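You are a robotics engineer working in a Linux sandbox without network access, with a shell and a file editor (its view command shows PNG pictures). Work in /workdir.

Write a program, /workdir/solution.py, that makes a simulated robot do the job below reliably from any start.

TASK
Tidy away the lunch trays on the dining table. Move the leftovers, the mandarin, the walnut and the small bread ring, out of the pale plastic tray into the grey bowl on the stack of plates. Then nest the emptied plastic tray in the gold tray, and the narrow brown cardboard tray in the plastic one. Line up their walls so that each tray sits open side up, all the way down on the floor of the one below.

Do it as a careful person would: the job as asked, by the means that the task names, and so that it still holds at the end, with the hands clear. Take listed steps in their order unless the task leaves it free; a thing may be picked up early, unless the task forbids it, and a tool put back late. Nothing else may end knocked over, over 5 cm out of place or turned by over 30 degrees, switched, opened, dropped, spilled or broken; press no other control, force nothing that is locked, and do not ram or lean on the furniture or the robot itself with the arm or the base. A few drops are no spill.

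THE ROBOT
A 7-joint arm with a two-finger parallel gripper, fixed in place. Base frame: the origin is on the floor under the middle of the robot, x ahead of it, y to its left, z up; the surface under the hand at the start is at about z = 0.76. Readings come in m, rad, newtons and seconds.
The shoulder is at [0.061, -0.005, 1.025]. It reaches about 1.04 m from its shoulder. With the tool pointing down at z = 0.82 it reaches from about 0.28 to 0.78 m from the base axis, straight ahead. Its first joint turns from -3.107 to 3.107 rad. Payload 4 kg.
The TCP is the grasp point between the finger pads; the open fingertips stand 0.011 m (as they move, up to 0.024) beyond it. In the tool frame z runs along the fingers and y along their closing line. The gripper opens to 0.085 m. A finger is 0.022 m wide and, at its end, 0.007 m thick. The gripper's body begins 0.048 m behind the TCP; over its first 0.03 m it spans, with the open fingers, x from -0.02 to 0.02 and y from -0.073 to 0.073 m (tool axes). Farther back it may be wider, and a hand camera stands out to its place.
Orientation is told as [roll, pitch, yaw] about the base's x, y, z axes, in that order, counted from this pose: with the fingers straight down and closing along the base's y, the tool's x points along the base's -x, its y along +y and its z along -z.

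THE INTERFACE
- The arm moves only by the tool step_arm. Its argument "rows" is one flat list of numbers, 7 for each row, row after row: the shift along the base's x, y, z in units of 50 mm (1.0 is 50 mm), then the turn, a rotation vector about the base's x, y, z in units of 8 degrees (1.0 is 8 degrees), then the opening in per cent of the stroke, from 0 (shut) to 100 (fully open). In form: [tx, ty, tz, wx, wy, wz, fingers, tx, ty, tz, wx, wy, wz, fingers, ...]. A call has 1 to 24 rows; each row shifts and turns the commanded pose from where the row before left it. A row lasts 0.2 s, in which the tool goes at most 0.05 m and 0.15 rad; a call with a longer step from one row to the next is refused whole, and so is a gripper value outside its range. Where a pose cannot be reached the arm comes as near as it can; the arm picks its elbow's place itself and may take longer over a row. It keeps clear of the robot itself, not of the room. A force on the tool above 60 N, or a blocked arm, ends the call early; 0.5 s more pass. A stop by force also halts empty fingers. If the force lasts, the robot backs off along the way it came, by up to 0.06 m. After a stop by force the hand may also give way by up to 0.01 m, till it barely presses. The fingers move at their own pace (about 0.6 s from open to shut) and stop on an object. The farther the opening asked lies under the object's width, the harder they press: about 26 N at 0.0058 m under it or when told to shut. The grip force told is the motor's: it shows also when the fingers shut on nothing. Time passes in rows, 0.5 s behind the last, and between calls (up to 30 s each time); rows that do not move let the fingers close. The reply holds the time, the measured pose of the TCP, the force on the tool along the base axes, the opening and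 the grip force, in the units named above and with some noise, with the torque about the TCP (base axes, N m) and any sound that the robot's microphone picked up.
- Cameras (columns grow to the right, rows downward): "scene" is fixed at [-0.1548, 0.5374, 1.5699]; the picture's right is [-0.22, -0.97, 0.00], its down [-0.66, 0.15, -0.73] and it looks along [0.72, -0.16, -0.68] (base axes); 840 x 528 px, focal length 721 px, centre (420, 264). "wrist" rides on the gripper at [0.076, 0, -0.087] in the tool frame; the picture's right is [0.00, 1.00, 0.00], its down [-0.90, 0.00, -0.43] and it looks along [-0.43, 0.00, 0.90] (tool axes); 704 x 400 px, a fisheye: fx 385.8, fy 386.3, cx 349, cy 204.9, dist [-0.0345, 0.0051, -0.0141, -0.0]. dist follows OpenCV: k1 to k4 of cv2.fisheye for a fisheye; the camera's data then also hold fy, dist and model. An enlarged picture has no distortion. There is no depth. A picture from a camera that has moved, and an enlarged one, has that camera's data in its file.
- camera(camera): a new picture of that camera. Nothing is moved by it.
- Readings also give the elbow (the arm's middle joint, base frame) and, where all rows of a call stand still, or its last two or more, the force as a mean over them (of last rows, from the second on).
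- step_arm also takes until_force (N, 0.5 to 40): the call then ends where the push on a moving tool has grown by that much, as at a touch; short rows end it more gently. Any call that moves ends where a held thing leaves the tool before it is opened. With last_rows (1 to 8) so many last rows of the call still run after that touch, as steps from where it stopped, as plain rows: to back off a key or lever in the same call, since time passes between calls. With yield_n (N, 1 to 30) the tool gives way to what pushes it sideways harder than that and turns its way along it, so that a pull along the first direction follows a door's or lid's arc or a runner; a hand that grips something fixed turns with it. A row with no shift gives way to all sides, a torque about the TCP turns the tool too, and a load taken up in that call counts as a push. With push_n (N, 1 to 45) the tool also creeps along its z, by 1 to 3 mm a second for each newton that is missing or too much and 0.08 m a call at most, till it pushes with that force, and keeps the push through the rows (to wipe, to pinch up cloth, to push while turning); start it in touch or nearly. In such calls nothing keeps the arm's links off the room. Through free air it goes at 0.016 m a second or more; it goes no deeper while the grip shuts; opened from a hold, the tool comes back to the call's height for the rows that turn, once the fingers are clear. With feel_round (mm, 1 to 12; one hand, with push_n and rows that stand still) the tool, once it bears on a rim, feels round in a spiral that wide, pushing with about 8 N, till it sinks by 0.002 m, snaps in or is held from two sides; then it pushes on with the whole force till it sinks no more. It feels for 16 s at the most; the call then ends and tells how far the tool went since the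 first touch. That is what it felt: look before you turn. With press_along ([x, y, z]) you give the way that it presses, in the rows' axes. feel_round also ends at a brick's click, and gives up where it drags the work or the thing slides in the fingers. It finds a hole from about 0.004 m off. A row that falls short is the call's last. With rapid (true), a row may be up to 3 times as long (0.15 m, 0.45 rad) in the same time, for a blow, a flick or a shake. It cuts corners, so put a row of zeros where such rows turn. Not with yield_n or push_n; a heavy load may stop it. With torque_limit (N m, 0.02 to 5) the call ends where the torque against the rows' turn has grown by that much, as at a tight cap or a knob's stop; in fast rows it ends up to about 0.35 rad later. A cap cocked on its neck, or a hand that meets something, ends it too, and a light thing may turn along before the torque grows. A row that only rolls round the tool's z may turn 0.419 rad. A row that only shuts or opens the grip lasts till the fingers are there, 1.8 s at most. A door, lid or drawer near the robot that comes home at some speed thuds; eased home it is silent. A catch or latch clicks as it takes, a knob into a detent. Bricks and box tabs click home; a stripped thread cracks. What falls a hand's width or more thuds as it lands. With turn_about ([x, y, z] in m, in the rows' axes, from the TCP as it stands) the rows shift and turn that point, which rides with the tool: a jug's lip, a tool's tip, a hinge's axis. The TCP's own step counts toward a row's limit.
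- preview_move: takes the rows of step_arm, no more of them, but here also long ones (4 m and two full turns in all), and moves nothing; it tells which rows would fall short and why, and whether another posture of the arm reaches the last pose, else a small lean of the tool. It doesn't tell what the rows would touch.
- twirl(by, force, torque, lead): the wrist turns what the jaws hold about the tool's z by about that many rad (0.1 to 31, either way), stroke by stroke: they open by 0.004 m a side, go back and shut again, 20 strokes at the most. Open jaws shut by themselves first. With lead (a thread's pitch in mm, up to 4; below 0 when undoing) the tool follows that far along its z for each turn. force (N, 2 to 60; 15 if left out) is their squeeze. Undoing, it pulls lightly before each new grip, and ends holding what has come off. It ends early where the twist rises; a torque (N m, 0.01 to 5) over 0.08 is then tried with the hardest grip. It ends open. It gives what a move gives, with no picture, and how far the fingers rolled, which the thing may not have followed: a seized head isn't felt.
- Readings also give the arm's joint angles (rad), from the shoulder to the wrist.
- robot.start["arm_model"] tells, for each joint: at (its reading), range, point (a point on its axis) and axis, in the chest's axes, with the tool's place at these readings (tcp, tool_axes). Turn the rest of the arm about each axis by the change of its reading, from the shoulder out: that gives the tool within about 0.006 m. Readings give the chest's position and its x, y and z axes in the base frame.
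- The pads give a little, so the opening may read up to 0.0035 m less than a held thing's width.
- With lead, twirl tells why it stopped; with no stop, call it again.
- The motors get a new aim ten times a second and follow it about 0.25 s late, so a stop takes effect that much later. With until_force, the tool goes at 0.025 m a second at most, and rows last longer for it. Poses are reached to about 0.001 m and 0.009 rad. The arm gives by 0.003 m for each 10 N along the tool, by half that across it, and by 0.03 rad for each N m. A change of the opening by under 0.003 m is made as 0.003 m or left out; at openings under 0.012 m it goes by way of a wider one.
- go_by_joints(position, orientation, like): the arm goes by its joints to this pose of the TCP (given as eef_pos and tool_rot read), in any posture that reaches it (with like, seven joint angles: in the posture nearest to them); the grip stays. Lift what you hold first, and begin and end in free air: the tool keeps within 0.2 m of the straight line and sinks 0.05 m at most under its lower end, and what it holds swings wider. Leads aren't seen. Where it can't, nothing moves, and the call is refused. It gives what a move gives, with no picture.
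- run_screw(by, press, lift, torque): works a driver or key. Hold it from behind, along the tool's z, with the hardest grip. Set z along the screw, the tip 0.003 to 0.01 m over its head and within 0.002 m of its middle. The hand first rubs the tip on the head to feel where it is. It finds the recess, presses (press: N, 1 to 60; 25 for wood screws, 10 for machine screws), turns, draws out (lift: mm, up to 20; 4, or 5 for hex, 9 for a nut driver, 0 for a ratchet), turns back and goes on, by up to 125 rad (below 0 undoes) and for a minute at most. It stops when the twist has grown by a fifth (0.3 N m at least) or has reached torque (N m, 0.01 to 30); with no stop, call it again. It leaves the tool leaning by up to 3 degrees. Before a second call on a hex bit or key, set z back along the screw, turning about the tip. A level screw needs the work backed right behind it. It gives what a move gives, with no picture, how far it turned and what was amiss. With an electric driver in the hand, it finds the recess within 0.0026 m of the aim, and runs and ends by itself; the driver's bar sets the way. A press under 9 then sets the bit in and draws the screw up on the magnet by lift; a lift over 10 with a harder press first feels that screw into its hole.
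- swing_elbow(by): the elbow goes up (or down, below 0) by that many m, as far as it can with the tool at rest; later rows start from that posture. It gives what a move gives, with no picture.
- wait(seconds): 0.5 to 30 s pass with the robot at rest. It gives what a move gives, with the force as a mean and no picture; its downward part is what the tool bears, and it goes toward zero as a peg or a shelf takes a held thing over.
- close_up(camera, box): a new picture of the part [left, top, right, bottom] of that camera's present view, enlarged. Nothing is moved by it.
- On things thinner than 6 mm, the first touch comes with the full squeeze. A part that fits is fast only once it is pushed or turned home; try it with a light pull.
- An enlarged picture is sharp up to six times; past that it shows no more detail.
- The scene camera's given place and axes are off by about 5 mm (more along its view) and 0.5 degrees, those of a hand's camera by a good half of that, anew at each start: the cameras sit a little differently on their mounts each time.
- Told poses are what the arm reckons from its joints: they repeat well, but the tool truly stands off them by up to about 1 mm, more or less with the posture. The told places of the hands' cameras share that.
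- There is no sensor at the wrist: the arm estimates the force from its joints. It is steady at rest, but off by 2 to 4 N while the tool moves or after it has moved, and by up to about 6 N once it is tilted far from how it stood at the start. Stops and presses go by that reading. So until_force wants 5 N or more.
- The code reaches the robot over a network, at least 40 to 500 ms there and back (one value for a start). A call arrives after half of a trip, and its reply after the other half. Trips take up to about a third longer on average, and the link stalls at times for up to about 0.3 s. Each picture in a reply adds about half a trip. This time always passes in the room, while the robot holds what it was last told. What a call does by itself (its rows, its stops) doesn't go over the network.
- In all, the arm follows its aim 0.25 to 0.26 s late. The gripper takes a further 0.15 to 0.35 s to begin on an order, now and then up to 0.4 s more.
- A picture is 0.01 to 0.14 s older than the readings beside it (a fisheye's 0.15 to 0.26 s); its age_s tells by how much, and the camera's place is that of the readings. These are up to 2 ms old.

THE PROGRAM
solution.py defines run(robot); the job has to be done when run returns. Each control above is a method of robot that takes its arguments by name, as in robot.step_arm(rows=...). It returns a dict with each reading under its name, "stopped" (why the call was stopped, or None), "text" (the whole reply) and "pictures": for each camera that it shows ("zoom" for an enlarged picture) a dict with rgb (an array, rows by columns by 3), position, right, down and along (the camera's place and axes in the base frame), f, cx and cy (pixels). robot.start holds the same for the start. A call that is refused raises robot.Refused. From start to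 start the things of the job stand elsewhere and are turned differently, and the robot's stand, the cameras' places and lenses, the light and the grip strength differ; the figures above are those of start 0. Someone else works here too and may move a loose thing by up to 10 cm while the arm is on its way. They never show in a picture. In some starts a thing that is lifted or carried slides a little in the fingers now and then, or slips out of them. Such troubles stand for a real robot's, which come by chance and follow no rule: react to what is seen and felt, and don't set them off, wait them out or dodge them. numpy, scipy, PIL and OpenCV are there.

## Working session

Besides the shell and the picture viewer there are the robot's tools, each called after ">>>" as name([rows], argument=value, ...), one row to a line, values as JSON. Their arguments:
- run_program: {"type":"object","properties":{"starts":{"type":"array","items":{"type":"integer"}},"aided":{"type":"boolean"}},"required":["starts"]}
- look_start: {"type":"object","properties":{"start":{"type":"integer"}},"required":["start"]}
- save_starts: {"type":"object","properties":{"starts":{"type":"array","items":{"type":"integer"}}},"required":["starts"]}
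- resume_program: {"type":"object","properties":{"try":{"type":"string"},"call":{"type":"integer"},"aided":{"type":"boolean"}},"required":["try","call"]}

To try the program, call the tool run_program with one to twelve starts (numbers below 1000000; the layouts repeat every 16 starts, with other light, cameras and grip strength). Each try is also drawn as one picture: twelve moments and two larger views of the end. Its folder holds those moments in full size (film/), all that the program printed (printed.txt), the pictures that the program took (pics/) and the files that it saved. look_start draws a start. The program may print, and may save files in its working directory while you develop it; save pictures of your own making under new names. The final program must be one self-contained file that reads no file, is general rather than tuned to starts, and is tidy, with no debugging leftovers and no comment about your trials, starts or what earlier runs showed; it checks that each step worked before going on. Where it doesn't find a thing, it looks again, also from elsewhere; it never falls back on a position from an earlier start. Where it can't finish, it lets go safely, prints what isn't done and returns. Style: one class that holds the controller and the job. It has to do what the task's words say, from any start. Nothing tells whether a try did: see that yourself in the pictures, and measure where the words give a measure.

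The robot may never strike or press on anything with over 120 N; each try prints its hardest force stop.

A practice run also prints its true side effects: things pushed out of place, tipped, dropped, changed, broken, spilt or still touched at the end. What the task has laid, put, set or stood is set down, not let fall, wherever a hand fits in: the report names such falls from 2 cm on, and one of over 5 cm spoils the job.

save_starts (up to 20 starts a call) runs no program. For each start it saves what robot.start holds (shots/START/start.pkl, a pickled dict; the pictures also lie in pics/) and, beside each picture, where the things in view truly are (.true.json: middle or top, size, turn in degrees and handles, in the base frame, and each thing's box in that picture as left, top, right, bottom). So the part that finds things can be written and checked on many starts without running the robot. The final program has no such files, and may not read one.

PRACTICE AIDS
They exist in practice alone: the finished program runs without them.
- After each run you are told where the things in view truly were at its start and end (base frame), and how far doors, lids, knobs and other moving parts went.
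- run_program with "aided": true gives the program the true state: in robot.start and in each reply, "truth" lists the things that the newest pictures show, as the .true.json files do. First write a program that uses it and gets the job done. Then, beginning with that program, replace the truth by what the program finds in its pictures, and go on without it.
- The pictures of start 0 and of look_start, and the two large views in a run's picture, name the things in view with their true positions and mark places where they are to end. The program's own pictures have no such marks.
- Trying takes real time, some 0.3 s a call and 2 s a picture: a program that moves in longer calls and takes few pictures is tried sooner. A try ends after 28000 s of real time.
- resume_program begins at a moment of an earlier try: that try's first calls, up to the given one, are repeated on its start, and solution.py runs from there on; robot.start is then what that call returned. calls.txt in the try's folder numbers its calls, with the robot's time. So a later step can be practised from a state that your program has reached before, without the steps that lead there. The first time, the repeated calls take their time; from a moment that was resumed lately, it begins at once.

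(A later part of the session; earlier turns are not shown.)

```bash
cd /workdir && sed -n 420,760p src/main.py
```

```text
def edge_misses(sights, camera, pose):
    """How far each sighted edge lies from the model's, in the tray's plane."""
    local = np.linalg.inv(pose) @ camera
    rays = sights.rays @ local[:3, :3].T
    hits = local[:3, 3] + rays * ((sights.points[:, 2] - local[2, 3]) / rays[:, 2])[:, None]
    return ((hits - sights.points) * sights.normals).sum(1)


def fit_tray(views, tray, guess, spread, mount_spread=(0,) * 6, pivot=np.zeros(3)):
    """Fit a tray's edges to the views. The spreads say how far the six coordinates of the tray and of the
    camera's mount may be off; 0 holds one fixed. The count tells how many edge points the pictures bear
    out; the fit is sound if both the long and the short walls have their share."""
    scale = np.array([*spread, *mount_spread])
    free, state = scale > 0, np.zeros(12)

    def unpack(values):
        state[free] = values * scale[free]
        return guess @ frame(pivot) @ nudge(state[:6]) @ frame(-pivot), nudge(state[6:])

    def misses(values):
        pose, mount = unpack(values)
        return np.concatenate([edge_misses(s, view.pose @ mount, pose) for s, view in zip(sights, views)])

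    def residuals(values):
        scaled = misses(values) / (reach / 4)
        return np.r_[weights * np.sign(scaled) * np.sqrt(np.log1p(scaled ** 2)) * 0.5, values]

    values = np.zeros(free.sum())
    for reach in (0.007, 0.004, 0.0025, 0.0025):
        pose, mount = unpack(values)
        sights = [sight_edges(altered(view, pose=view.pose @ mount), tray, pose, reach) for view in views]
        weights = np.concatenate([s.weight for s in sights])
        values = least_squares(residuals, values, max_nfev=30).x
    tolerance = 0.0008 + 0.013 * np.concatenate([(s.rays ** 2).sum(1) for s in sights])
    borne_out = (np.abs(misses(values)) < tolerance) & (weights > 0.2)
    at_ends = np.concatenate([s.normals[:, 0] != 0 for s in sights])
    support = min(borne_out[walls].sum() / max(walls.sum(), 9) for walls in (at_ends, ~at_ends))
    pose, mount = unpack(values)
    return SimpleNamespace(pose=pose, mount=mount, count=borne_out.sum(), support=support,
                           sound=support >= 0.35 and borne_out.mean() >= tray.support)


def measure_tray(view, tray, guesses, height_spread):
    """The fit of a tray that lies flat like one of the level guesses, or else is propped on another one's rim."""
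    flat = max((fit_tray([view], tray, slide_onto_edges(view, tray, guess), (0.02, 0.02, height_spread, 0, 0, 0.1))
                for guess in guesses), key=lambda fit: fit.count)
    best, props = flat, ((0.018, 0, 0), (0.01, 1, 0), (0.01, -1, 0), (0.01, 0, 1), (0.01, 0, -1))
    for guess, (rise, along, across) in product(guesses, props if flat.support < 0.9 else ()):
        slant = frame(rotation=turn(x=across * 0.02 / tray.width, y=along * 0.02 / tray.length))
        start = slide_onto_edges(view, tray, along_sight(view, guess, guess[2, 3] + rise) @ slant)
        fit = fit_tray([view], tray, start, (0.02, 0.02, 0.006, 0.08, 0.06, 0.1))
        if fit.count > max(1.15 * flat.count, best.count) and fit.pose[2, 3] > guess[2, 3] + 0.005:
            best = fit
    return best


def fit_held_tray(view, tray, tool, taken):
    """The fit of a pinched tray, which may have slid or swung between the pads since it was taken."""
    guess, pads = tool @ taken, np.array([*np.linalg.inv(taken)[:2, 3], -0.007])
    spread = (0.004, 0.0015, 0.002, 0.015, 0.06, 0.008)
    best = steady = fit_tray([view], tray, guess, spread, pivot=pads)
    slides = product((-0.008, 0, 0.008), (0, 0.006), (-0.12, 0, 0.12)) if steady.support < 0.9 else ()
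    for along, drop, swing in slides:
        start = guess @ frame(pads + (along, 0, -drop), turn(y=swing)) @ frame(-pads)
        fit = fit_tray([view], tray, start, spread, pivot=pads)
        if fit.sound and fit.count > max(1.3 * steady.count * steady.sound, best.count * best.sound):
            best = fit
    return best


class LunchTrays:
    """The arm's controller, what it knows of the table, and the job.

    A step that goes wrong raises RuntimeError and is tried again; a thing that is nowhere to be seen
    raises LookupError.
    """

    def __init__(self, robot):
        self.robot = robot
        self.state = robot.start
        self.opening = STROKE
        self.mount = np.eye(4)      # correction of the hand camera's told place
        self.calibrated = False
        self.places = {}            # the pose of each thing as last seen
        self.held = None            # the thing in the jaws
        self.in_hand = None         # its pose in the tool frame
        self.taken = None           # that pose as it was at first
        self.home = None            # its pose before it was picked up
        model = robot.start["arm_model"]
        shoulder, elbow, wrist = np.array(model["point"])[[1, 3, 5]]
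        self.shoulder = np.array(robot.start["chest position"]) + shoulder
        self.upper_arm, self.forearm = np.linalg.norm(elbow - shoulder), np.linalg.norm(wrist - elbow)
        self.hand = np.linalg.norm(np.array(model["tcp"]) - wrist)
        self.near, self.far = (abs(self.upper_arm + self.forearm * np.exp(1j * bend)) for bend in (2.45, 0.35))

    # ------------------------------------------------------------------------------------ reach

    def tool(self):
        return frame(self.state["eef_pos"], Rotation.from_euler("xyz", self.state["tool_rot"]).as_matrix() @ TOLD_ZERO)

    def wrist(self, pose):
        return pose[:3, 3] - self.hand * pose[:3, 2]

    def azimuth(self, point):
        return np.arctan2(point[1] - self.shoulder[1], point[0] - self.shoulder[0])

    def twist(self, pose):
        return wrap(heading(pose) - self.azimuth(self.wrist(pose)))

    def excess(self, pose):
        """How far the wrist would be beyond its comfortable reach; negative if too near."""
        span = np.linalg.norm(self.wrist(pose) - self.shoulder)
        return span - np.clip(span, self.near, self.far)

    def within_reach(self, pose, slack=0.0):
        """The pose shifted level towards or away from the robot until the arm reaches it."""
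        arm, excess = self.wrist(pose) - self.shoulder, self.excess(pose)
        shift = (excess - np.clip(excess, -slack, slack)) * arm[:2] * np.linalg.norm(arm) / (arm[:2] @ arm[:2])
        return frame((*-shift, 0)) @ pose

    def aimed(self, point, head, local, headroom=0.0):
        """The tool pose with that heading that has the point at local in its frame. It leans as little as
        lets the arm reach it, and the headroom above it too."""
        azimuth = self.azimuth(point)
        for lean in sorted(np.arange(-0.5, 0.7, 0.02), key=abs):
            rotation = turn(lean * np.sin(azimuth), -lean * np.cos(azimuth)) @ turn(z=head) @ DOWN
            pose = frame(point - rotation @ local, rotation)
            if self.excess(pose) == 0 and self.excess(raised(pose, headroom)) == 0:
                return pose
        raise RuntimeError("the place is out of reach")

    def awkwardness(self, pose):
        """A cost for the wrist's twist: beyond its limit, or far from the present one."""
        twist = self.twist(pose)
        return max(abs(twist) - MAX_TWIST, 0) + 0.0005 * abs(twist - self.twist(self.tool()))

    # ------------------------------------------------------------------------------------ moving

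    def unfold(self):
        """Bring the arm into the elbow-up posture that all later moves start from."""
        azimuth = self.azimuth(self.tool()[:3, 3])
        twist = np.clip(self.state["joint angles"][6], -2.3, 2.3)
        pose = self.station(azimuth, twist)
        arm = self.wrist(pose) - self.shoulder
        bend = np.arccos((arm @ arm - self.upper_arm ** 2 - self.forearm ** 2) / (2 * self.upper_arm * self.forearm))
        lean = np.arctan2(np.hypot(*arm[:2]), arm[2]) - np.angle(self.upper_arm + self.forearm * np.exp(1j * bend))
        self.state = self.robot.go_by_joints(
            position=pose[:3, 3].tolist(),
            orientation=Rotation.from_matrix(pose[:3, :3] @ TOLD_ZERO).as_euler("xyz").tolist(),
            like=np.array([azimuth, lean, 0, bend, 0, np.pi - lean - bend, twist]).tolist())

    def station(self, azimuth, twist):
        """A tool pose high above the table."""
        position = self.shoulder[:2] + 0.45 * np.array([np.cos(azimuth), np.sin(azimuth)])
        return frame((*position, SWEEP_Z), turn(z=azimuth + twist) @ DOWN)

    def route(self, goal, step, floor):
        """Poses from here to the goal that take the TCP, or the held thing, along a straight line, no lower
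        than floor(point). The wrist never turns through its limit."""
        pivot = self.in_hand[:3, 3] if self.held else np.zeros(3)

        def coordinates(pose):
            point, head = carried(pose, pivot), self.azimuth(self.wrist(pose)) + self.twist(pose)
            return np.array([*point, head - self.azimuth(point), *rotvec(turn(z=-head) @ pose[:3, :3] @ DOWN)])

        def between(share):
            point, (twist,), lean = np.split(first + share * (last - first), (3, 4))
            point[2] = point[2] if floor is None else floor(point)
            rotation = turn(z=self.azimuth(point) + twist) @ turn(*lean) @ DOWN
            return self.within_reach(frame(point - rotation @ pivot, rotation), slack)

        start = self.tool()
        first, last = coordinates(start), coordinates(goal)
        slack = max(abs(self.excess(start)), abs(self.excess(goal)))
        for count in range(1, 200):
            shares = np.arange(1, count) / count
            path = [*map(between, shares - 0.08 * np.sin(2 * np.pi * shares)), goal]
            if all(close(a, b, step, min(0.145, 6 * step)) for a, b in zip([start, *path], path)):
                return path
        raise RuntimeError("there is no smooth way there")

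    def follow(self, path, **options):
        """Run through the poses, one a row, and see that what is held stays so. False after a stop."""
        for first in range(0, len(path), 24):
            poses = [self.tool(), *path[first:first + 24]]
            rows = [[*(b[:3, 3] - a[:3, 3]) / 0.05, *rotvec(b[:3, :3] @ a[:3, :3].T) / np.radians(8),
                     100 * self.opening / STROKE] for a, b in zip(poses, poses[1:])]
            self.state = self.robot.step_arm(rows=np.ravel(rows).tolist(), **options)
            self.check_hold()
            if self.state["stopped"]:
                return False
        return True

    def move(self, goal, step=0.04, floor=None):
        """Go to a pose through free air."""
        for _ in range(3):
            if self.follow(self.route(goal, step, floor)):
                if close(self.tool(), goal, 0.008, 0.04):
                    return
            elif "left the tool" not in self.state["stopped"]:
                break
        raise RuntimeError("the arm did not get where it was sent")

    def feel(self, goal, step=0.003):
        """Go slowly to a pose, or until something is touched. Returns how much higher the tool has ended."""
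        for _ in range(3):
            if self.follow(self.route(goal, step, None), until_force=TOUCH) or "left the tool" not in self.state["stopped"]:
                break
        return self.tool()[2, 3] - goal[2, 3]

    def rise(self, height=CLEAR_Z):
        """Take the empty hand up, open it and bring a sagging elbow back to the top."""
        tool = self.tool()
        if tool[2, 3] < height - 0.01:
            self.move(self.within_reach(raised(tool, height - tool[2, 3])))
        self.opening = STROKE
        if abs(self.state["joint angles"][2]) > 0.4:
            with suppress(self.robot.Refused):
                self.state = self.robot.swing_elbow(by=0.2)

    # ------------------------------------------------------------------------------------ holding

    def grip(self, opening):
        """Set the jaws. Returns how far something holds them open beyond that."""
        self.opening = opening
        self.follow([self.tool()])
        return self.state["finger_gap"] - opening

    def take(self, thing):
        self.held, self.home = thing, self.places.pop(thing)
        self.in_hand = self.taken = np.linalg.inv(self.tool()) @ self.home

    def held_pose(self):
        return self.tool() @ self.in_hand

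    def underside(self):
        return carried(self.held_pose(), body_points(self.held))[:, 2].min()

    def holding_at(self, pose):
        """The tool pose that brings the held thing to this pose."""
        return pose @ np.linalg.inv(self.in_hand)

    def carry(self, goal):
        """Lift the held thing and take the tool to above the goal, low over the table and high over the bowl."""
        pivot, bowl = self.in_hand[:3, 3], self.places.get(BOWL)
        hanging = carried(self.tool(), pivot)[2] - self.underside()

        def floor(point):
            from_bowl = np.inf if bowl is None else distance(frame(point), bowl) - self.held.length / 2
            return np.interp(from_bowl, (0.11, 0.17), (BOWL.rim_z + 0.016, CARRY_Z)) + hanging

        def at_height(tool):
            point = carried(tool, pivot)
            return raised(tool, floor(point) - point[2])

        self.move(at_height(self.tool()), 0.012)
        self.move(at_height(goal), 0.03, floor)

    def part(self):
        """Note that the held thing now rests below the hand."""
        thing, pose = self.held, self.held_pose()
        self.places[thing], self.held = levelled(pose, self.resting_height(thing, pose)), None
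        return thing

    def check_hold(self):
        if self.held and self.state["finger_gap"] < self.opening + 0.0012:
            raise RuntimeError(f"the {self.part().name} slipped out of the fingers")

    def release(self, retreat):
        """Open the jaws just enough and draw them straight up."""
        thing = self.part()
        self.grip(0.012 if thing in TRAYS else self.state["finger_gap"] + RELEASE)
        self.move(raised(self.tool(), retreat), 0.012)

    def let_go(self):
        """Put what is held back where it came from, or else down where it is, and take the hand clear."""
        with suppress(RuntimeError, self.robot.Refused):
            if self.held:
                self.carry(self.holding_at(levelled(self.home, self.home[2, 3])))
        with suppress(RuntimeError, self.robot.Refused):
            if self.held:
                self.feel(raised(self.tool(), TABLE_Z - self.underside()), 0.004)
                self.release(0.04)
        with suppress(RuntimeError, self.robot.Refused):
            self.rise()

    # ------------------------------------------------------------------------------------ finding

    def look(self):
        picture = self.robot.camera(camera="wrist")["pictures"]["wrist"]
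        return hide_fingers(make_view(picture, self.mount), self.tool(), self.state["finger_gap"])

    def look_at(self, pose, twist, height=0.17):
        point = pose[:3, 3]
        self.rise()
        self.move(self.aimed(point, self.azimuth(point) + np.clip(twist, -2.4, 2.4), (-0.025, 0, height)))
        return self.look()

    def resting_height(self, thing, pose):
        """The height of a thing's pose if it rests at this place."""
        if thing is BOWL:
            return BOWL.rim_z
        if thing in LEFTOVERS:
            holders = {other: place for other, place in self.places.items() if other not in LEFTOVERS}
            around = pose[:3, 3] + 0.007 * grid((-1, 0, 1), (-1, 0, 1), (0,))
            return np.median(ground(holders, around)) + thing.height / 2
        below = BELOW.get(thing)
        if below in self.places and distance(pose, self.places[below]) < 0.03:
            return self.resting_height(below, self.places[below]) - below.height + WALL + thing.height
        return TABLE_Z + thing.height

    def spot(self, view, thing, reach=0.8):
        """The rough pose of a thing anywhere on the table before the robot, or None."""
        centre = np.array([0.5, 0.1, TABLE_Z])
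        if thing is BOWL:
            return spot_mat(view, centre, reach)
        if thing in TRAYS:
            return spot_tray(view, thing, centre + (0, 0, thing.height), reach - 0.1)
        return spot_leftover(view, thing, centre + (0, 0, 0.008 + thing.height / 2), reach)

    def measure(self, view, thing, guess, reach):
        """The pose of a thing within reach of the guess, from a near view, or None."""
        guess = levelled(guess, self.resting_height(thing, guess))
        if thing is BOWL:
            return spot_bowl(view, guess[:3, 3], reach)
        if thing in LEFTOVERS:
            pose = spot_leftover(view, thing, guess[:3, 3], reach)
            return None if pose is None else along_sight(view, pose, self.resting_height(thing, pose))
        guesses, spotted = [guess], spot_tray(view, thing, guess[:3, 3], reach)
        if spotted is not None and not (distance(spotted, guess) < 0.008
                                        and abs(np.sin(heading(spotted) - heading(guess))) < 0.06):
            guesses.append(along_sight(view, spotted, self.resting_height(thing, spotted)))
        fit = measure_tray(view, thing, guesses, 0.001 if self.calibrated else 0.005)
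        return fit.pose if fit.sound else None

    def guesses(self, thing):
        """Where to look for a thing: where it was, where it belongs, where the scene camera shows it, and
        where a sweep of the hand camera shows it."""
        yield self.places.pop(thing, None)
        if thing in LEFTOVERS:
            yield from (self.places.get(holder) for holder in (BOWL, PLASTIC))
```

```bash
cd /workdir && sed -n 760,1100p src/main.py
```

```text
            yield from (self.places.get(holder) for holder in (BOWL, PLASTIC))
        yield self.spot(self.scene(), thing)
        middle = np.mean([self.azimuth(pose[:3, 3]) for pose in self.places.values()] or [0.0])
        for offset in (0.0, 0.45, 0.9, -0.45, -0.9):
            self.rise(SWEEP_Z)
            self.move(self.station(np.clip(middle + offset, -1.3, 1.3), np.copysign(1.6, self.twist(self.tool()))))
            yield self.spot(self.look(), thing)
            yield self.spot(self.scene(), thing)

    def scene(self):
        return make_view(self.robot.camera(camera="scene")["pictures"]["scene"])

    def find(self, thing):
        """Measure a thing from close above, searching for it if need be. Returns the view that shows it."""
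        tried = []
        for guess in self.guesses(thing):
            if guess is None or any(close(guess, other, 0.02, 0.2) for other in tried):
                continue
            tried.append(guess)
            twist, misses = self.twist(self.tool()), 0
            for _ in range(4):
                if misses == 2 or not 0.15 < distance(guess, frame(self.shoulder)) < 0.92:
                    break
                view = self.look_at(levelled(guess, self.resting_height(thing, guess)), twist)
                pose = self.measure(view, thing, guess, 0.14)
                if pose is None:
                    twist, misses = twist - np.copysign(2.2, twist), misses + 1
                elif distance(pose, guess) > 0.04:
                    guess = pose
                else:
                    self.places[thing] = pose
                    return view
        raise LookupError(f"the {thing.name} is nowhere to be seen")

    def confirm(self, thing, view):
        """Measure again a thing that should still be where it was."""
        known = self.places[thing]
        if thing in TRAYS:
            fit = fit_tray([view], thing, known, (0.005, 0.005, 0.001, 0, 0, 0.03))
            pose = fit.pose if fit.sound else None
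        else:
            pose = self.measure(view, thing, known, 0.012)
        if pose is None or distance(pose, known) > 0.01:
            raise RuntimeError(f"the {thing.name} is not where it was")
        self.places[thing] = pose

    def get_ready(self):
        """Get a first idea of the table, and calibrate the hand camera on three views of the cardboard tray."""
        scene = self.scene()
        spotted = {thing: self.spot(scene, thing) for thing in (*TRAYS, BOWL) if thing not in self.places}
        self.places.update({thing: pose for thing, pose in spotted.items() if pose is not None})
        self.unfold()
        views = [self.find(CARDBOARD)]
        pose, twist = self.places[CARDBOARD], self.twist(self.tool())
        way = -np.copysign(1.6, twist)
        for share, height in ((1, 0.12), (2, 0.17)) if abs(twist) > 0.8 else ((-1, 0.12), (1, 0.17)):
            views.append(self.look_at(pose, twist + share * way, height))
        fit = fit_tray(views, CARDBOARD, levelled(pose, self.resting_height(CARDBOARD, pose)),
                       (0.02, 0.02, 0, 0, 0, 0.1), (0.004, 0.004, 0.004, 0.008, 0.008, 0.008))
        if not all(fit_tray([altered(view, pose=view.pose @ fit.mount)], CARDBOARD, fit.pose, (0.001,) * 6).sound
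                   for view in views):
            raise RuntimeError("the views of the cardboard tray do not agree")
        self.mount, self.places[CARDBOARD], self.calibrated = fit.mount, fit.pose, True
        return True

    # ------------------------------------------------------------------------------------ the leftovers

    def lies_in(self, item, holder):
        if item not in self.places or holder not in self.places:
            return False
        x, y, _ = carried(np.linalg.inv(self.places[holder]), self.places[item][:3, 3])
        return np.hypot(x, y) < 0.06 if holder is BOWL else outside_outline(holder, x, y) < 0

    def survey(self, holder, wanted):
        """Measure the bowl or the plastic tray and the leftovers in it; search on if the wanted one isn't there."""
        view = self.find(holder)
        seen = {item: self.measure(view, item, self.places[holder], 0.06 if holder is BOWL else 0.11)
                for item in LEFTOVERS}
        self.places.update({item: pose for item, pose in seen.items() if pose is not None})
        if seen[wanted] is None:
            self.find(wanted)

    def plan_grasp(self, item, head):
        """The tool pose and the opening with which the fingers get lowest around a leftover, closing across
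        that heading or nearly so."""
        others = {thing: pose for thing, pose in self.places.items() if thing is not item}
        tips = self.places[item][:3, 3] - (0, 0, min(0.009, item.height / 2 - 0.002))
        square = self.aimed(tips, head, (0, 0, tip_reach(item.width)), 0.055)
        options = []
        for angle, shift, room in product(np.radians(range(0, 360, 10)), (0, -0.003, 0.003, -0.006, 0.006), (0.014, 0.008)):
            width = np.hypot(item.width * np.cos(angle), item.length * np.sin(angle))
            pose = square @ frame(rotation=turn(z=angle)) @ frame((shift, 0, 0))
            points = carried(pose, hand_points(width, width + room))
            rises = [max(overlap(others, points, margin) + 0.002, 0) for margin in (0.001, 0.0025, 0.004)]
            askew = abs(wrap(angle * item.symmetry)) / item.symmetry
            cost = (3 * rises[0] + rises[1] + 0.5 * rises[2] + abs(pose[2, 1]) * width + 0.03 * askew + 0.4 * abs(shift)
                    - 0.4 * room + self.awkwardness(pose) - 0.001 * abs(self.twist(pose)))
            options.append((cost, raised(pose, rises[0]), width + room))
        return min(options, key=lambda option: option[0])[1:]

    def reach_down(self, pose):
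        self.move(raised(pose, 0.025), 0.015)
        if self.feel(pose, 0.004) > 0.003:
            self.move(raised(self.tool(), 0.03), 0.015)
            raise RuntimeError("the fingers met something on their way down")

    def squeeze(self, item):
        """Close on a leftover until the jaws press it steadily. The brittle ring gets one narrow try only."""
        first = item.width - item.squeeze
        openings = [first] if item is RING else np.arange(first, 0.6 * item.width, -0.0035)
        return any(self.grip(opening) > 0.0018 for opening in openings)

    def pick_leftover(self, item):
        """The ring is six-sided to the touch, and its width is sure only across the corners: the hand turns
        until it feels them."""
        for offset in np.radians((0, 20, 40, 10, 30, 50) if item is RING else (0,)):
            head = heading(self.places[PLASTIC if item is RING else item]) + offset
            grasp, self.opening = self.plan_grasp(item, head)
            if self.tool()[2, 3] > grasp[2, 3] + 0.12:
                self.move(self.within_reach(raised(grasp, 0.11)))
            self.move(raised(grasp, 0.055))
            self.confirm(item, self.look())
            grasp, opening = self.plan_grasp(item, head)
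            self.opening = opening
            self.reach_down(grasp)
            if self.squeeze(item):
                return self.take(item)
            self.grip(opening)
            self.move(raised(grasp, 0.055), 0.015)
        raise RuntimeError(f"the fingers found no hold on the {item.name}")

    def plan_release(self):
        """The tool pose that sets the held leftover down low in the bowl, near its berth, with room to open
        the fingers."""
        bowl = frame(self.places[BOWL][:3, 3], turn(z=self.azimuth(self.places[BOWL][:3, 3])))
        gap, body = self.state["finger_gap"], body_points(self.held)
        hand, options = hand_points(gap, gap + RELEASE), []
        for radius, bearing in product((0.02, 0.026, 0.03, 0.035, 0.04), np.radians(range(0, 360, 15))):
            offset = radius * np.array([np.cos(bearing), np.sin(bearing)])
            spot, astray = carried(bowl, (*offset, -0.05)), np.linalg.norm(offset - BERTHS[self.held])
            square = self.aimed(spot, heading(bowl) + bearing, self.in_hand[:3, 3], 0.08)
            for angle in np.radians(range(0, 360, 15)):
                pose = square @ frame(rotation=turn(z=angle))
                rise = 0.002 + max(overlap(self.places, carried(pose @ self.in_hand, body), 0.001),
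                                   overlap(self.places, carried(pose, hand), 0.003))
                options.append((rise + 0.7 * astray + self.awkwardness(pose), raised(pose, rise)))
        return min(options, key=lambda option: option[0])[1]

    def put_in_bowl(self):
        """Carry the held leftover over the bowl's rim and down onto its floor."""
        bowl, release = self.places[BOWL], self.plan_release()
        self.carry(release)
        above = self.tool()[2, 3]
        self.confirm(BOWL, hide(self.look(), self.held_pose(), body_points(self.held)))
        release = frame(self.places[BOWL][:3, 3] - bowl[:3, 3]) @ release
        self.move(raised(release, 0.025), 0.015)
        self.feel(release)
        self.release(above - self.tool()[2, 3])

    def clear_leftover(self, item):
        if BOWL not in self.places or not any(other in self.places for other in LEFTOVERS):
            self.find(BOWL)
        self.survey(BOWL if self.lies_in(item, BOWL) else PLASTIC, item)
        if not self.lies_in(item, BOWL):
            self.pick_leftover(item)
            self.put_in_bowl()
            self.survey(BOWL, item)
        return self.lies_in(item, BOWL)

    # ------------------------------------------------------------------------------------ the trays

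    def seat(self, tray, half_turn=0):
        """The pose of a tray that sits on the floor of the one below."""
        below = self.places[BELOW[tray]]
        return levelled(below, self.resting_height(tray, below)) @ frame(rotation=turn(z=half_turn * np.pi))

    def is_nested(self, tray):
        """Whether the tray lies flat at its seat's height, with all its corners inside the one below."""
        pose, seat = self.places[tray], self.seat(tray)
        corners = grid((-1, 1), (-1, 1), (0,)) * (tray.length / 2 - CORNER, tray.width / 2 - CORNER, 0)
        x, y, z = carried(np.linalg.inv(seat) @ pose, corners).T
        return (outside_outline(BELOW[tray], x, y) + CORNER + WALL).max() < 0.003 and np.abs(z).max() < 0.005

    def plan_pinch(self, tray):
        """A pinch on a long wall that the arm reaches both where the tray is and at its seat, also if the tray
        droops: the tool's pose in the tray's frame, the opening, and whether the seat is taken half a turn round."""
        pose, options = self.places[tray], []
        for side, end, lean, opening in product((-1, 1), (-1, 1), np.arange(-3, 4) * 0.1, (0.026, 0.013)):
            rotation = turn(z=0 if end > 0 else np.pi) @ turn(y=lean) @ DOWN
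            tips = (end * (tray.length / 2 - PINCH_FROM_END), side * (tray.width - WALL) / 2, 0.011 * abs(lean) - 0.0145)
            pinch = frame(tips - rotation[:, 2] * tip_reach(WALL), rotation)
            rise = max(overlap(self.places, carried(pose @ pinch, hand_points(opening)), 0.002) + 0.001, 0)
            for half_turn in (0, 1):
                start, goal = pose @ pinch, self.seat(tray, half_turn) @ pinch
                slanted = self.seat(tray, half_turn) @ frame(rotation=turn(y=0.2 * end)) @ pinch
                strain = sum(abs(self.excess(raised(tool, height)))
                             for tool, height in product((start, goal, slanted), (0, 0.05)))
                stretch = sum(np.linalg.norm(self.wrist(tool) - self.shoulder) for tool in (start, goal))
                cost = (strain + 2 * rise + 0.01 * abs(lean) - 0.2 * opening + 0.002 * stretch
                        + 0.2 * (self.awkwardness(start) + max(abs(self.twist(goal)) - MAX_TWIST, 0))
                        + 0.0004 * abs(self.twist(goal) - self.twist(start)))
                options.append((cost, raised(pinch, rise), opening, half_turn))
        return min(options, key=lambda option: option[0])[1:]

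    def pick_tray(self, tray, pinch, opening):
        self.opening = opening
        self.move(raised(self.places[tray] @ pinch, 0.055))
        self.confirm(tray, self.look())
        self.reach_down(self.places[tray] @ pinch)
        if not 0.002 < self.grip(0.0) < 0.007:
            self.grip(opening)
            raise RuntimeError(f"the fingers missed the wall of the {tray.name}")
        self.take(tray)

    def sight_held_tray(self):
        """Measure how the tray lies in the fingers. Returns the view of what is around it."""
        view = self.look()
        fit = fit_held_tray(view, self.held, self.tool(), self.taken)
        if not fit.sound:
            raise RuntimeError(f"the {self.held.name} hangs askew in the fingers")
        self.in_hand = np.linalg.inv(self.tool()) @ fit.pose
        return hide(view, fit.pose, body_points(self.held) * 1.01)

    def lower_into_seat(self, half_turn):
        """Bring the held tray down onto the floor of the one below. False if it gets caught on the way."""
        tray, below = self.held, BELOW[self.held]
        end, side = np.sign(np.linalg.inv(self.in_hand)[:2, 3])
        play = (below.length - tray.length) / 2 - WALL
        finger_room = max(0.0125 - (below.width - tray.width) / 2 + WALL, 0)
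        edge = frame((end * tray.length / 2, 0, -tray.height))

        def tool_for(back, height, slant=0.0):
            """With the lower edge of the end under the camera that far back from its place and above it."""
            shift = frame((-end * back, -side * finger_room, height), turn(y=end * slant))
            return self.holding_at(self.seat(tray, half_turn) @ edge @ shift @ np.linalg.inv(edge))

        self.move(tool_for(max(0.005 - play, 0), CARRY_Z - TABLE_Z - WALL), 0.025)
        self.confirm(below, self.sight_held_tray())
        if play > 0.004:
            self.move(tool_for(0, 0.024), 0.008)
        else:
            # A tight fit: dip one end in, slide it against the end wall, and the other end is sure to clear.
            self.move(tool_for(0.004, 0.027, 0.06), 0.008)
            if self.feel(tool_for(0.004, 0.014, 0.06)) > 0.003:
                return False
            self.move(tool_for(-play - 0.002, 0.014, 0.06), 0.0025)
            self.move(tool_for(-play - 0.0025, 0.012), 0.0025)
        self.feel(tool_for(0 if play > 0.004 else -play - 0.001, -0.002), 0.0025)
        self.sight_held_tray()
        heights = carried(self.held_pose(), body_points(tray)[1::2])[:, 2] - self.seat(tray)[2, 3]
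        return heights.mean() < 0.007 and heights.max() < 0.012

    def put_in_tray(self, half_turn):
        for _ in range(3):
            self.move(raised(self.tool(), max(CARRY_Z - self.underside(), 0.01)), 0.01)
            self.sight_held_tray()
            if self.lower_into_seat(half_turn):
                return self.release(0.04)
        raise RuntimeError(f"the {self.held.name} does not go all the way down")

    def nest(self, tray):
        self.find(BELOW[tray])
        self.find(tray)
        if not self.is_nested(tray):
            pinch, opening, half_turn = self.plan_pinch(tray)
            self.pick_tray(tray, pinch, opening)
            self.put_in_tray(half_turn)
            self.find(BELOW[tray])
            self.find(tray)
        return self.is_nested(tray)

    # ------------------------------------------------------------------------------------ the job

    def attempt(self, step, *things):
        """Repeat a step until it has worked."""
        for _ in range(ATTEMPTS):
            try:
                if step(*things):
                    return True
            except LookupError as trouble:
                print(f"Giving up on this step: {trouble}.")
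                self.let_go()
                return False
            except (RuntimeError, self.robot.Refused) as trouble:
                print(f"Starting this step again: {trouble}.")
                self.let_go()
        return False

    def tidy(self):
        """Go through the job, leaving alone what is seen to be done. Returns what is not done."""
        undone = [f"the {item.name} is not in the bowl" for item in LEFTOVERS
                  if not self.attempt(self.clear_leftover, item)]
        blocked = any(self.lies_in(item, PLASTIC) for item in LEFTOVERS)
        for tray, below in BELOW.items():
            blocked = blocked or not self.attempt(self.nest, tray)
            if blocked:
                undone.append(f"the {tray.name} is not nested in the {below.name}")
        return undone

    def run(self):
        if self.attempt(self.get_ready):
            self.tidy()
            undone = self.tidy()
        else:
            undone = ["nothing was moved, as the hand camera could not be calibrated"]
        self.let_go()
        print("Not done: " + "; ".join(undone) + "." if undone else "The leftovers are in the bowl and the trays are nested.")


def run(robot):
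    LunchTrays(robot).run()
```

```bash
cd /workdir && cat dev/wrap.py dev/fault.py dev/lib.py dev/ed.py dev/sum.sh dev/p.sh dev/show.py; ls runs | tail -30
```

```text
# ======== dev wrapper
import pickle, time as _time
np.set_printoptions(precision=4,suppress=True,linewidth=220)
LOG=[]; DEPTH=[0]
def _f(P): return 'None' if P is None else '[%.4f %.4f %.4f h%.1f t%.1f]'%(*P[:3,3],np.degrees(heading(P)),np.degrees(np.arccos(min(1,abs(P[2,2])))))
_TN={'key tray':GOLD,'fridge egg tray':PLASTIC,'egg tray':CARDBOARD,'mandarin':MANDARIN,'walnut':WALNUT,'hard bread ring':RING,'sushka':RING,'laid bowl':BOWL,'soup bowl':BOWL}
TRUE={}
def _truth(rep,s):
    tr=rep.get('truth') or []
    if isinstance(tr,dict): tr=[o for v in tr.values() for o in v] if all(isinstance(v,list) for v in tr.values()) else list(tr.values())
    for o in tr:
        t=_TN.get(o['name'])
        if t is None: continue
        if t is BOWL: p=[*o.get('top',o.get('centre'))[:2],BOWL.rim_z]
        elif 'centre' in o: p=[*o['centre'][:2],o['centre'][2]+(t.height/2 if t in TRAYS else 0)]
        else: p=[*o['top'][:2],o['top'][2]-0.004+t.height]
        P=frame(p,turn(z=np.radians(o.get('yaw',0))+(np.pi/2 if t is PLASTIC else 0)))
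        if t in TRUE and t is not s.held and t not in s.__dict__.get('handled',()) and np.linalg.norm(P[:3,3]-TRUE[t][:3,3])>0.006: print('   MOVED',t.name,_f(TRUE[t]),'->',_f(P))
        TRUE[t]=P
        if t is not s.held: s.__dict__.setdefault('handled',set()).discard(t)
def _e(t,P):
    if P is None or t not in TRUE: return ''
    d=(P[:3,3]-TRUE[t][:3,3])*1e3
    return 'err(%.1f %.1f %.1f |%.1f)%s'%(*d,np.degrees(wrap(2*(heading(P)-heading(TRUE[t])))/2) if t in TRAYS or t is WALNUT else 0,' BIG' if np.hypot(*d[:2])>7 else '')
class Dev(LunchTrays):
    def take(s,t): super().take(t); s.__dict__.setdefault('handled',set()).add(t)
    def scene(s):
        rep=s.robot.camera(camera='scene'); _truth(rep,s); LOG.append(('scene',{},rep)); print('   scene',len(LOG)-1)
        return make_view(rep['pictures']['scene'])
    def spot(s,view,t,*a):
        P=super().spot(view,t,*a); print('   spot',t.name,_f(P),_e(t,P)); return P
    def follow(s,path,**o):
        try: return super().follow(path,**o)
        finally:
            r=s.state; E=s.tool(); T=path[-1]
            print('   mv t=%.1f n%d'%(r['t'],len(path)),_f(T),'e',np.round((E[:3,3]-T[:3,3])*1e3,1),'tw %.2f q3 %.2f q7 %.2f'%(s.twist(E),r['joint angles'][2],r['joint angles'][6]),'F',r['ft_force'],'ask %.1f gap %.1f/%.1f'%(s.opening*1e3,r['finger_gap']*1e3,r['gripper_force']),(r['stopped'] or '')[:70],[l for l in r['text'].split('\n') if 'sound' in l or 'hear' in l] or '')
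    def look(s):
        rep=s.robot.camera(camera='wrist')
        LOG.append(('look',{**{k:v for k,v in s.state.items() if k not in('pictures','truth')},'mount':s.mount,'places':{k.name:v for k,v in s.places.items()},'held':s.held and s.held.name,'in_hand':s.in_hand},rep)); print('   look',len(LOG)-1); _truth(rep,s)
        return hide_fingers(make_view(rep['pictures']['wrist'], s.mount), s.tool(), s.state["finger_gap"])
    def measure(s,view,thing,guess,reach):
        P=super().measure(view,thing,guess,reach); print('   measure',thing.name,_f(P),_e(thing,P)); return P
    def confirm(s,thing,view):
        super().confirm(thing,view); print('   confirm',thing.name,_f(s.places[thing]),_e(thing,s.places[thing]))
    def sight_held_tray(s):
        a=s.in_hand; v=super().sight_held_tray(); d=np.linalg.inv(a)@s.in_hand
        print('   held',_f(s.held_pose()),_e(s.held,s.held_pose()),'slid',np.round(d[:3,3]*1e3,1),np.round(np.degrees(rotvec(d[:3,:3])),1)); return v
    def attempt(s,step,*things):
        print('STEP',step.__name__,*[t.name for t in things],'t=%.1f'%s.state['t']); ok=super().attempt(step,*things)
        if not things: print('   mount',np.round(s.mount[:3,3]*1e3,1),np.round(rotvec(s.mount[:3,:3])*1e3,1))
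        return ok
_mt=measure_tray
def measure_tray(view,tray,*a):
    f=_mt(view,tray,*a); print('     fit',tray.name,_f(f.pose),'%.2f %d'%(f.support,f.count)); return f
def run(robot):
    try: Dev(robot).run()
    finally:
        print('TRUE END',*['\n   %s %s'%(t.name,_f(P)) for t,P in TRUE.items()])
        pickle.dump(LOG,open('log.pkl','wb')); print(' '*3000)

# ======== fault injection (dev only)
_Dev=Dev
class Dev(_Dev):
    def __init__(s,robot):
        super().__init__(robot); s.rng=np.random.default_rng(int(robot.start['pictures']['scene']['rgb'].sum())%100000); s.todo={t:FAULTS for t in VICTIMS}
    def follow(s,path,**o):
        if s.held and len(path)>=10 and not o and s.todo.get(s.held,0)>0:
            s.todo[s.held]-=1; k=max(1,int(len(path)*s.rng.uniform(*SPAN)))
            super().follow(path[:k]); print('   FAULT drop',s.held.name,'at %d/%d'%(k,len(path)),_f(s.held_pose()))
            g=100*s.opening/STROKE; wide=min(100,100*(s.state['finger_gap']+0.014)/STROKE)
            s.robot.step_arm(rows=[0,0,0,0,0,0,wide]); s.state=s.robot.step_arm(rows=[0,0,0,0,0,0,g]); s.check_hold()
            return super().follow(path[k:])
        return super().follow(path,**o)
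import sys,pickle,json,time
sys.path.insert(0,'dev')
from mont import mont
exec(open('src/main.py').read())
def tilt(P): return np.arccos(min(1,abs(P[2,2])))
def F(P): return 'None' if P is None else '[%.4f %.4f %.4f h%.1f t%.1f]'%(*P[:3,3],np.degrees(heading(P)),np.degrees(tilt(P)))
np.set_printoptions(precision=2,suppress=True,linewidth=200)
TN={GOLD:'key tray',PLASTIC:'fridge egg tray',CARDBOARD:'egg tray',MANDARIN:'mandarin',WALNUT:'walnut',RING:'hard bread ring'}
def tpose(truth,t):
    if t is BOWL:
        o=[o for o in truth if o['name'] in('laid bowl','soup bowl')]
        return frame((*o[0].get('top',o[0].get('centre'))[:2],BOWL.rim_z)) if o else None
    o=[o for o in truth if o['name']==TN[t] and 'centre' in o]
    if not o:
        o=[o for o in truth if o['name']==TN[t]]
        if not o: return None
        o=dict(o[0]); o['centre']=[*o['top'][:2],o['top'][2]-0.004+t.height/2]
    else: o=o[0]
    yaw=np.radians(o['yaw'])+(np.pi/2 if t is PLASTIC else 0)
    return frame([*o['centre'][:2],o['centre'][2]+(t.height/2 if t in TRAYS else 0)],turn(z=yaw))
def err(P,T):
    if P is None: return 'None'
    if T is None: return 'no truth'
    d=(P[:3,3]-T[:3,3])*1e3
    return '(%5.1f %5.1f %5.1f |%5.1f t%.1f)'%(*d,np.degrees(wrap(2*(heading(P)-heading(T)))/2),np.degrees(tilt(P)))
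def toolof(st): return frame(st['eef_pos'],Rotation.from_euler('xyz',st['tool_rot']).as_matrix()@TOLD_ZERO)
def wview(st,rep,mount=np.eye(4)): return hide_fingers(make_view(rep['pictures']['wrist'],mount),toolof(st),st['finger_gap'])
RUNS=['runs/004_start0']+[f'runs/006_start{s}' for s in (5,6,8,12,14,1)]
def overlay(v,t,P,name='',reach=0.002,scale=2):
    im=np.ascontiguousarray((np.clip(v.rgb*0.8,0,1)*255*(0.5+0.5*v.seen[...,None])).astype(np.uint8)[...,::-1]); im=cv2.resize(im,None,fx=scale,fy=scale,interpolation=cv2.INTER_CUBIC)
    s=sight_edges(v,t,P,reach); m=edge_misses(s,v.pose,P)
    for p,mi,w in zip(project(v,carried(P,s.points)),m,s.weight):
        cv2.circle(im,tuple(int(round((x+0.5)*scale-0.5)) for x in p),2,(0,200,0) if abs(mi)<0.0008 and w>0.2 else (0,0,255) if w>0.2 else (255,0,0),-1)
    cv2.putText(im,name,(5,28),0,0.9,(0,0,255),2)
    return im
def per_edge(v,t,P,reach=0.003):
    s=sight_edges(v,t,P,reach); m=edge_misses(s,v.pose,P)*1e3; out=[]
    half=np.array([t.length,t.width,0])/2
    keys=np.round(np.c_[s.normals[:,:2],(np.abs(s.normals)@half-(s.points*s.normals).sum(1))*1e3,s.points[:,2]*1e3],1)
    eye=np.linalg.inv(P)[:3]@v.pose[:,3]
    for k in np.unique(keys,axis=0):
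        i=(keys==k).all(1); g=i&(s.weight>0.2); n=np.array([*k[:2],0])
        slope=((s.points[i][0]-eye)@n)/(eye[2]-s.points[i][0,2])
        out.append((k,i.sum(),g.sum(),np.median(m[g]) if g.any() else np.nan,np.std(m[g]) if g.any() else np.nan,slope))
    return out
MOUNTS=pickle.load(open('dev/mounts.pkl','rb'))
def logs(runs=RUNS[1:]):
    for run in runs:
        for i,(name,st,rep) in enumerate(pickle.load(open(run+'/log.pkl','rb'))):
            if 'wrist' in rep['pictures']: yield run,i,name,st,rep

BYNAME={t.name:t for t in (*TRAYS,*LEFTOVERS,BOWL)}
_C={}
def look(run,i):
    if run not in _C: _C.clear(); _C[run]=pickle.load(open(run+'/log.pkl','rb'))
    _,st,rep=_C[run][i]
    return wview(st,rep,st['mount']),st,{BYNAME[k]:v for k,v in st['places'].items()}
s=open('src/main.py').read()
def rep(a,b,n=1):
    global s
    assert s.count(a)==n,(a,s.count(a))
    s=s.replace(a,b)
def cut(a,b,new):
    global s
    i=s.index(a); j=s.index(b,i); s=s[:i]+new+s[j:]
def done():
    open('src/main.py','w').write(s); compile(s,'main','exec')
    open('solution.py','w').write(s+open('dev/wrap.py').read())
#!/bin/bash
# compact digest of runs
for d in "$@"; do echo "== $d"; sed 's/ *$//' $d/printed.txt | awk '
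/^STEP/ {step=$0; shown=0; next}
/ spot / && step ~ /get_ready/ && !/None/ {next}
/FAULT|MOVED|BIG|Starting this|Giving up|Not done|Traceback|Error|left the tool|blocked|sound|hear|slipped/ || (/ spot / && step !~ /get_ready/) || (/held \[/ && big($0)) || (/measure .* None/ && /tray|bowl/) { if(!shown){print step; shown=1}; print substr($0,1,210) }
function big(l,  a,n,i,s){ s=l; sub(/.*slid/,"",s); gsub(/[\[\]]/," ",s); n=split(s,a," "); for(i=1;i<=3;i++) if(a[i]>3||a[i]<-3) return 1; for(i=4;i<=6;i++) if(a[i]>2.5||a[i]<-2.5) return 1; return 0}
'; done
p () 
{ 
    sed 's/ *$//' $1/printed.txt | sed -E 's/ e \[[^]]*\] tw [-0-9.]+ q3 [-0-9.]+ q7 [-0-9.]+//' | awk -v a="$2" -v b="$3" '$0~a{on=1} on&&$0~b{exit} on' | cut -c1-170
}
import sys,pickle,cv2,numpy as np
sys.path.insert(0,'dev'); from mont import mont
L=pickle.load(open(sys.argv[1]+'/log.pkl','rb'))
if len(sys.argv)==2: print([(i,l[0]) for i,l in enumerate(L)]); sys.exit()
ims=[]
for i in map(int,sys.argv[4:]):
    im=np.ascontiguousarray(list(L[i][2]['pictures'].values())[0]['rgb'][...,::-1]); cv2.putText(im,f'{i} {L[i][0]}',(5,18),0,0.6,(0,0,255),2); ims.append(im)
mont(ims,int(sys.argv[2]),'dev/m.png',float(sys.argv[3]))
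006_start8
007_start8
008_start14
009_start1
010_start6
011_start8
012_start1
013_start8
014_start8
015_start8
016_start0
017_start10
017_start2
017_start3
017_start4
017_start7
017_start9
018_start11
018_start13
018_start15
018_start17
018_start21
018_start22
018_start24
018_start28
018_start30
019_start32
019_start35
019_start38
019_start41
```

```bash
cd /workdir && python3 dev/show.py runs/019_start41 3 0.7 10 12 14 52 93 95 && dev/sum.sh runs/019_start41 runs/019_start38 | head -120
```

```text
== runs/019_start41
STEP clear_leftover mandarin t=19.2
   FAULT drop mandarin at 22/30 [0.3469 0.6197 0.8751 h84.3 t2.6]
Starting this step again: the mandarin slipped out of the fingers.
STEP clear_leftover walnut t=53.0
   FAULT drop walnut at 18/25 [0.3395 0.5587 0.8667 h43.1 t0.3]
Starting this step again: the walnut slipped out of the fingers.
   spot walnut None
   spot walnut None
   spot walnut None
   spot walnut [0.3501 0.5706 0.7815 h15.0 t0.0] err(2.1 -1.4 0.5 |1.0)
   measure walnut [0.3605 0.5725 0.7967 h-5.0 t0.0] err(12.5 0.5 15.7 |-19.0) BIG
   confirm walnut [0.3605 0.5725 0.7967 h-5.0 t0.0] err(12.5 0.5 15.7 |-19.0) BIG
Starting this step again: the fingers met something on their way down.
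   MOVED mandarin [0.2910 0.6680 0.8000 h13.0 t0.0] -> [0.3040 0.6840 0.7990 h46.0 t0.0]
   MOVED bowl [0.3020 0.6430 0.8380 h-135.0 t0.0] -> [0.3030 0.6730 0.8380 h-156.0 t0.0]
   measure walnut [0.3534 0.5684 0.7965 h15.0 t0.0] err(5.4 -4.6 15.5 |9.0) BIG
   measure walnut [0.3540 0.5673 0.7970 h20.0 t0.0] err(6.0 -5.7 16.0 |14.0) BIG
   confirm walnut [0.3540 0.5673 0.7970 h20.0 t0.0] err(6.0 -5.7 16.0 |14.0) BIG
Starting this step again: the fingers found no hold on the walnut.
   measure walnut [0.3515 0.5681 0.7963 h10.0 t0.0] err(5.5 -4.9 15.3 |8.0) BIG
   measure walnut [0.3529 0.5671 0.7968 h10.0 t0.0] err(6.9 -5.9 15.8 |8.0) BIG
   confirm walnut [0.3529 0.5671 0.7968 h10.0 t0.0] err(6.9 -5.9 15.8 |8.0) BIG
Starting this step again: the fingers found no hold on the walnut.
   measure walnut [0.3496 0.5678 0.7960 h-175.0 t0.0] err(6.6 -5.2 15.0 |10.0) BIG
   measure walnut [0.3497 0.5669 0.7962 h5.0 t0.0] err(6.7 -6.1 15.2 |10.0) BIG
   confirm walnut [0.3497 0.5669 0.7962 h5.0 t0.0] err(6.7 -6.1 15.2 |10.0) BIG
Starting this step again: the fingers found no hold on the walnut.
   measure walnut [0.3471 0.5663 0.7960 h5.0 t0.0] err(6.1 -5.7 15.0 |10.0) BIG
   confirm walnut [0.3471 0.5663 0.7960 h5.0 t0.0] err(6.1 -5.7 15.0 |10.0) BIG
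Starting this step again: the fingers found no hold on the walnut.
STEP clear_leftover bread ring t=223.9
   FAULT drop bread ring at 7/21 [0.4781 0.4447 0.8100 h90.9 t0.2]
Starting this step again: the bread ring slipped out of the fingers.
   MOVED bread ring [0.4850 0.4410 0.7800 h-130.0 t0.0] -> [0.5050 0.4220 0.7700 h-137.0 t0.0]
   measure bread ring [0.4901 0.4374 0.7690 h-85.0 t0.0] err(-14.9 15.4 -1.0 |0.0) BIG
Starting this step again: the bread ring is not where it was.
   MOVED bread ring [0.5050 0.4220 0.7700 h-137.0 t0.0] -> [0.5350 0.3920 0.7700 h-135.0 t0.0]
   measure bowl None
Starting this step again: the bowl is not where it was.
   measure bowl None
Starting this step again: the bowl is not where it was.
   measure bowl None
Starting this step again: the bowl is not where it was.
   mv t=377.5 n21 [0.3119 0.6189 0.8775 h-65.3 t0.0] e [ 169.8 -172.4  -49.3] tw -2.47 q3 0.33 q7 -2.28 F [1.4, -0.5, 0.9] ask 42.1 gap 41.8/0.1 stopped in row 7: the held thing left the tool; the commanded pos
Starting this step again: the bread ring slipped out of the fingers.
STEP clear_leftover walnut t=381.5
   mv t=401.7 n10 [0.3489 0.5624 0.8897 h-70.2 t0.3] e [ -2.2  -0.9 -60.3] tw -2.33 q3 0.24 q7 -2.20 F [0.7, -0.4, 1.1] ask 22.0 gap 20.8/0.0 stopped in row 4: the held thing left the tool; the commanded pose i
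Starting this step again: the walnut slipped out of the fingers.
Starting this step again: the fingers found no hold on the walnut.
Starting this step again: the fingers found no hold on the walnut.
Starting this step again: the fingers found no hold on the walnut.
   measure walnut [0.3441 0.5725 0.7910 h10.0 t0.0] err(6.1 -3.5 10.0 |29.0) BIG
   confirm walnut [0.3441 0.5725 0.7910 h10.0 t0.0] err(6.1 -3.5 10.0 |29.0) BIG
Starting this step again: the fingers found no hold on the walnut.
Starting this step again: the fingers found no hold on the walnut.
STEP nest plastic tray t=537.7
   FAULT drop plastic tray at 13/16 [0.6747 0.2064 0.8290 h-40.0 t0.2]
Starting this step again: the plastic tray slipped out of the fingers.
STEP nest cardboard tray t=604.1
   mv t=622.0 n7 [0.4340 0.2230 0.8375 h56.8 t0.3] e [ 0.7 -0.1 -5.3] tw 0.44 q3 0.04 q7 0.48 F [-0.6, -0.9, 1.1] ask 0.0 gap 0.0/32.5 stopped in row 6: the held thing left the tool; the commanded pose is
Starting this step again: the cardboard tray slipped out of the fingers.
   FAULT drop cardboard tray at 10/18 [0.5653 0.2017 0.8284 h-1.3 t0.0]
   mv t=647.7 n8 [0.6846 0.1419 0.8423 h-39.2 t0.2] e [ 0.6 -0.7 -0.4] tw -0.91 q3 0.46 q7 -0.69 F [1.1, -0.4, 1.5] ask 0.0 gap 0.0/33.4 stopped in row 8: the held thing left the tool; the commanded pose is
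Starting this step again: the cardboard tray slipped out of the fingers.
   MOVED plastic tray [0.6930 0.1850 0.7890 h-39.0 t0.0] -> [0.6990 0.1850 0.7895 h-39.0 t0.0]
Starting this step again: the fingers missed the wall of the cardboard tray.
Starting this step again: the fingers missed the wall of the cardboard tray.
Starting this step again: the fingers missed the wall of the cardboard tray.
Starting this step again: the fingers missed the wall of the cardboard tray.
Not done: the walnut is not in the bowl; the cardboard tray is not nested in the plastic tray.
== runs/019_start38
STEP clear_leftover mandarin t=24.5
   FAULT drop mandarin at 11/19 [0.6349 0.0859 0.8759 h15.1 t0.3]
Starting this step again: the mandarin slipped out of the fingers.
   measure mandarin [0.6265 0.0786 0.7991 h0.0 t0.0] err(3.5 -15.4 -7.9 |0.0) BIG
   confirm mandarin [0.6265 0.0786 0.7991 h0.0 t0.0] err(3.5 -15.4 -7.9 |0.0) BIG
   MOVED bowl [0.6180 0.1930 0.8380 h-180.0 t0.0] -> [0.6190 0.2000 0.8380 h-176.0 t0.0]
STEP clear_leftover walnut t=89.5
   FAULT drop walnut at 4/27 [0.5803 -0.1823 0.8183 h-34.5 t0.1]
Starting this step again: the walnut slipped out of the fingers.
   MOVED bread ring [0.6000 -0.1600 0.7690 h180.0 t0.0] -> [0.6120 -0.1520 0.7690 h-174.0 t0.0]
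STEP clear_leftover bread ring t=147.2
   FAULT drop bread ring at 12/21 [0.6052 0.0463 0.8398 h-114.6 t0.6]
Starting this step again: the bread ring slipped out of the fingers.
   measure bread ring [0.6093 0.0579 0.7695 h0.0 t0.0] err(-1.7 -9.1 -11.5 |0.0) BIG
   measure bread ring [0.6179 0.0592 0.7695 h-5.0 t0.0] err(6.9 -7.8 -11.5 |0.0) BIG
   confirm bread ring [0.6179 0.0592 0.7695 h-5.0 t0.0] err(6.9 -7.8 -11.5 |0.0) BIG
Starting this step again: the bread ring is not where it was.
   measure bread ring [0.6162 0.0591 0.7695 h-5.0 t0.0] err(5.2 -7.9 -11.5 |0.0) BIG
   measure bread ring [0.6180 0.0592 0.7695 h-5.0 t0.0] err(7.0 -7.8 -11.5 |0.0) BIG
   confirm bread ring [0.6180 0.0592 0.7695 h-5.0 t0.0] err(7.0 -7.8 -11.5 |0.0) BIG
   measure bread ring [0.6153 0.0592 0.7695 h175.0 t0.0] err(5.3 -6.8 -11.5 |0.0) BIG
   confirm bread ring [0.6153 0.0592 0.7695 h175.0 t0.0] err(5.3 -6.8 -11.5 |0.0) BIG
   measure bread ring [0.6137 0.0514 0.7695 h-10.0 t0.0] err(4.7 -10.6 -12.5 |0.0) BIG
   confirm bread ring [0.6137 0.0514 0.7695 h-10.0 t0.0] err(4.7 -10.6 -12.5 |0.0) BIG
Starting this step again: the fingers met something on their way down.
   measure bread ring [0.6092 0.0527 0.7695 h-5.0 t0.0] err(0.2 -9.3 -12.5 |0.0) BIG
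   measure bread ring [0.6105 0.0495 0.7695 h0.0 t0.0] err(1.5 -12.5 -12.5 |0.0) BIG
   confirm bread ring [0.6105 0.0495 0.7695 h0.0 t0.0] err(1.5 -12.5 -12.5 |0.0) BIG
Starting this step again: the fingers met something on their way down.
   measure bread ring [0.6097 0.0530 0.7695 h0.0 t0.0] err(0.7 -9.0 -12.5 |0.0) BIG
   measure bread ring [0.6096 0.0507 0.7695 h-5.0 t0.0] err(0.6 -11.3 -12.5 |0.0) BIG
   confirm bread ring [0.6096 0.0507 0.7695 h-5.0 t0.0] err(0.6 -11.3 -12.5 |0.0) BIG
Starting this step again: the fingers met something on their way down.
   measure bread ring [0.6096 0.0533 0.7695 h-5.0 t0.0] err(0.6 -8.7 -12.5 |0.0) BIG
   measure bread ring [0.6095 0.0502 0.7695 h0.0 t0.0] err(0.5 -11.8 -12.5 |0.0) BIG
   confirm bread ring [0.6095 0.0502 0.7695 h0.0 t0.0] err(0.5 -11.8 -12.5 |0.0) BIG
Starting this step again: the fingers met something on their way down.
STEP nest plastic tray t=277.5
   FAULT drop plastic tray at 10/17 [0.4967 -0.3190 0.8300 h-105.3 t0.1]
Starting this step again: the plastic tray slipped out of the fingers.
STEP nest cardboard tray t=334.5
   FAULT drop cardboard tray at 11/22 [0.3710 -0.2498 0.8280 h64.7 t0.3]
Starting this step again: the cardboard tray slipped out of the fingers.
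STEP clear_leftover bread ring t=401.6
Starting this step again: the bread ring is not where it was.
Starting this step again: the bread ring is not where it was.
Starting this step again: the bread ring is not where it was.
   spot bread ring None
```

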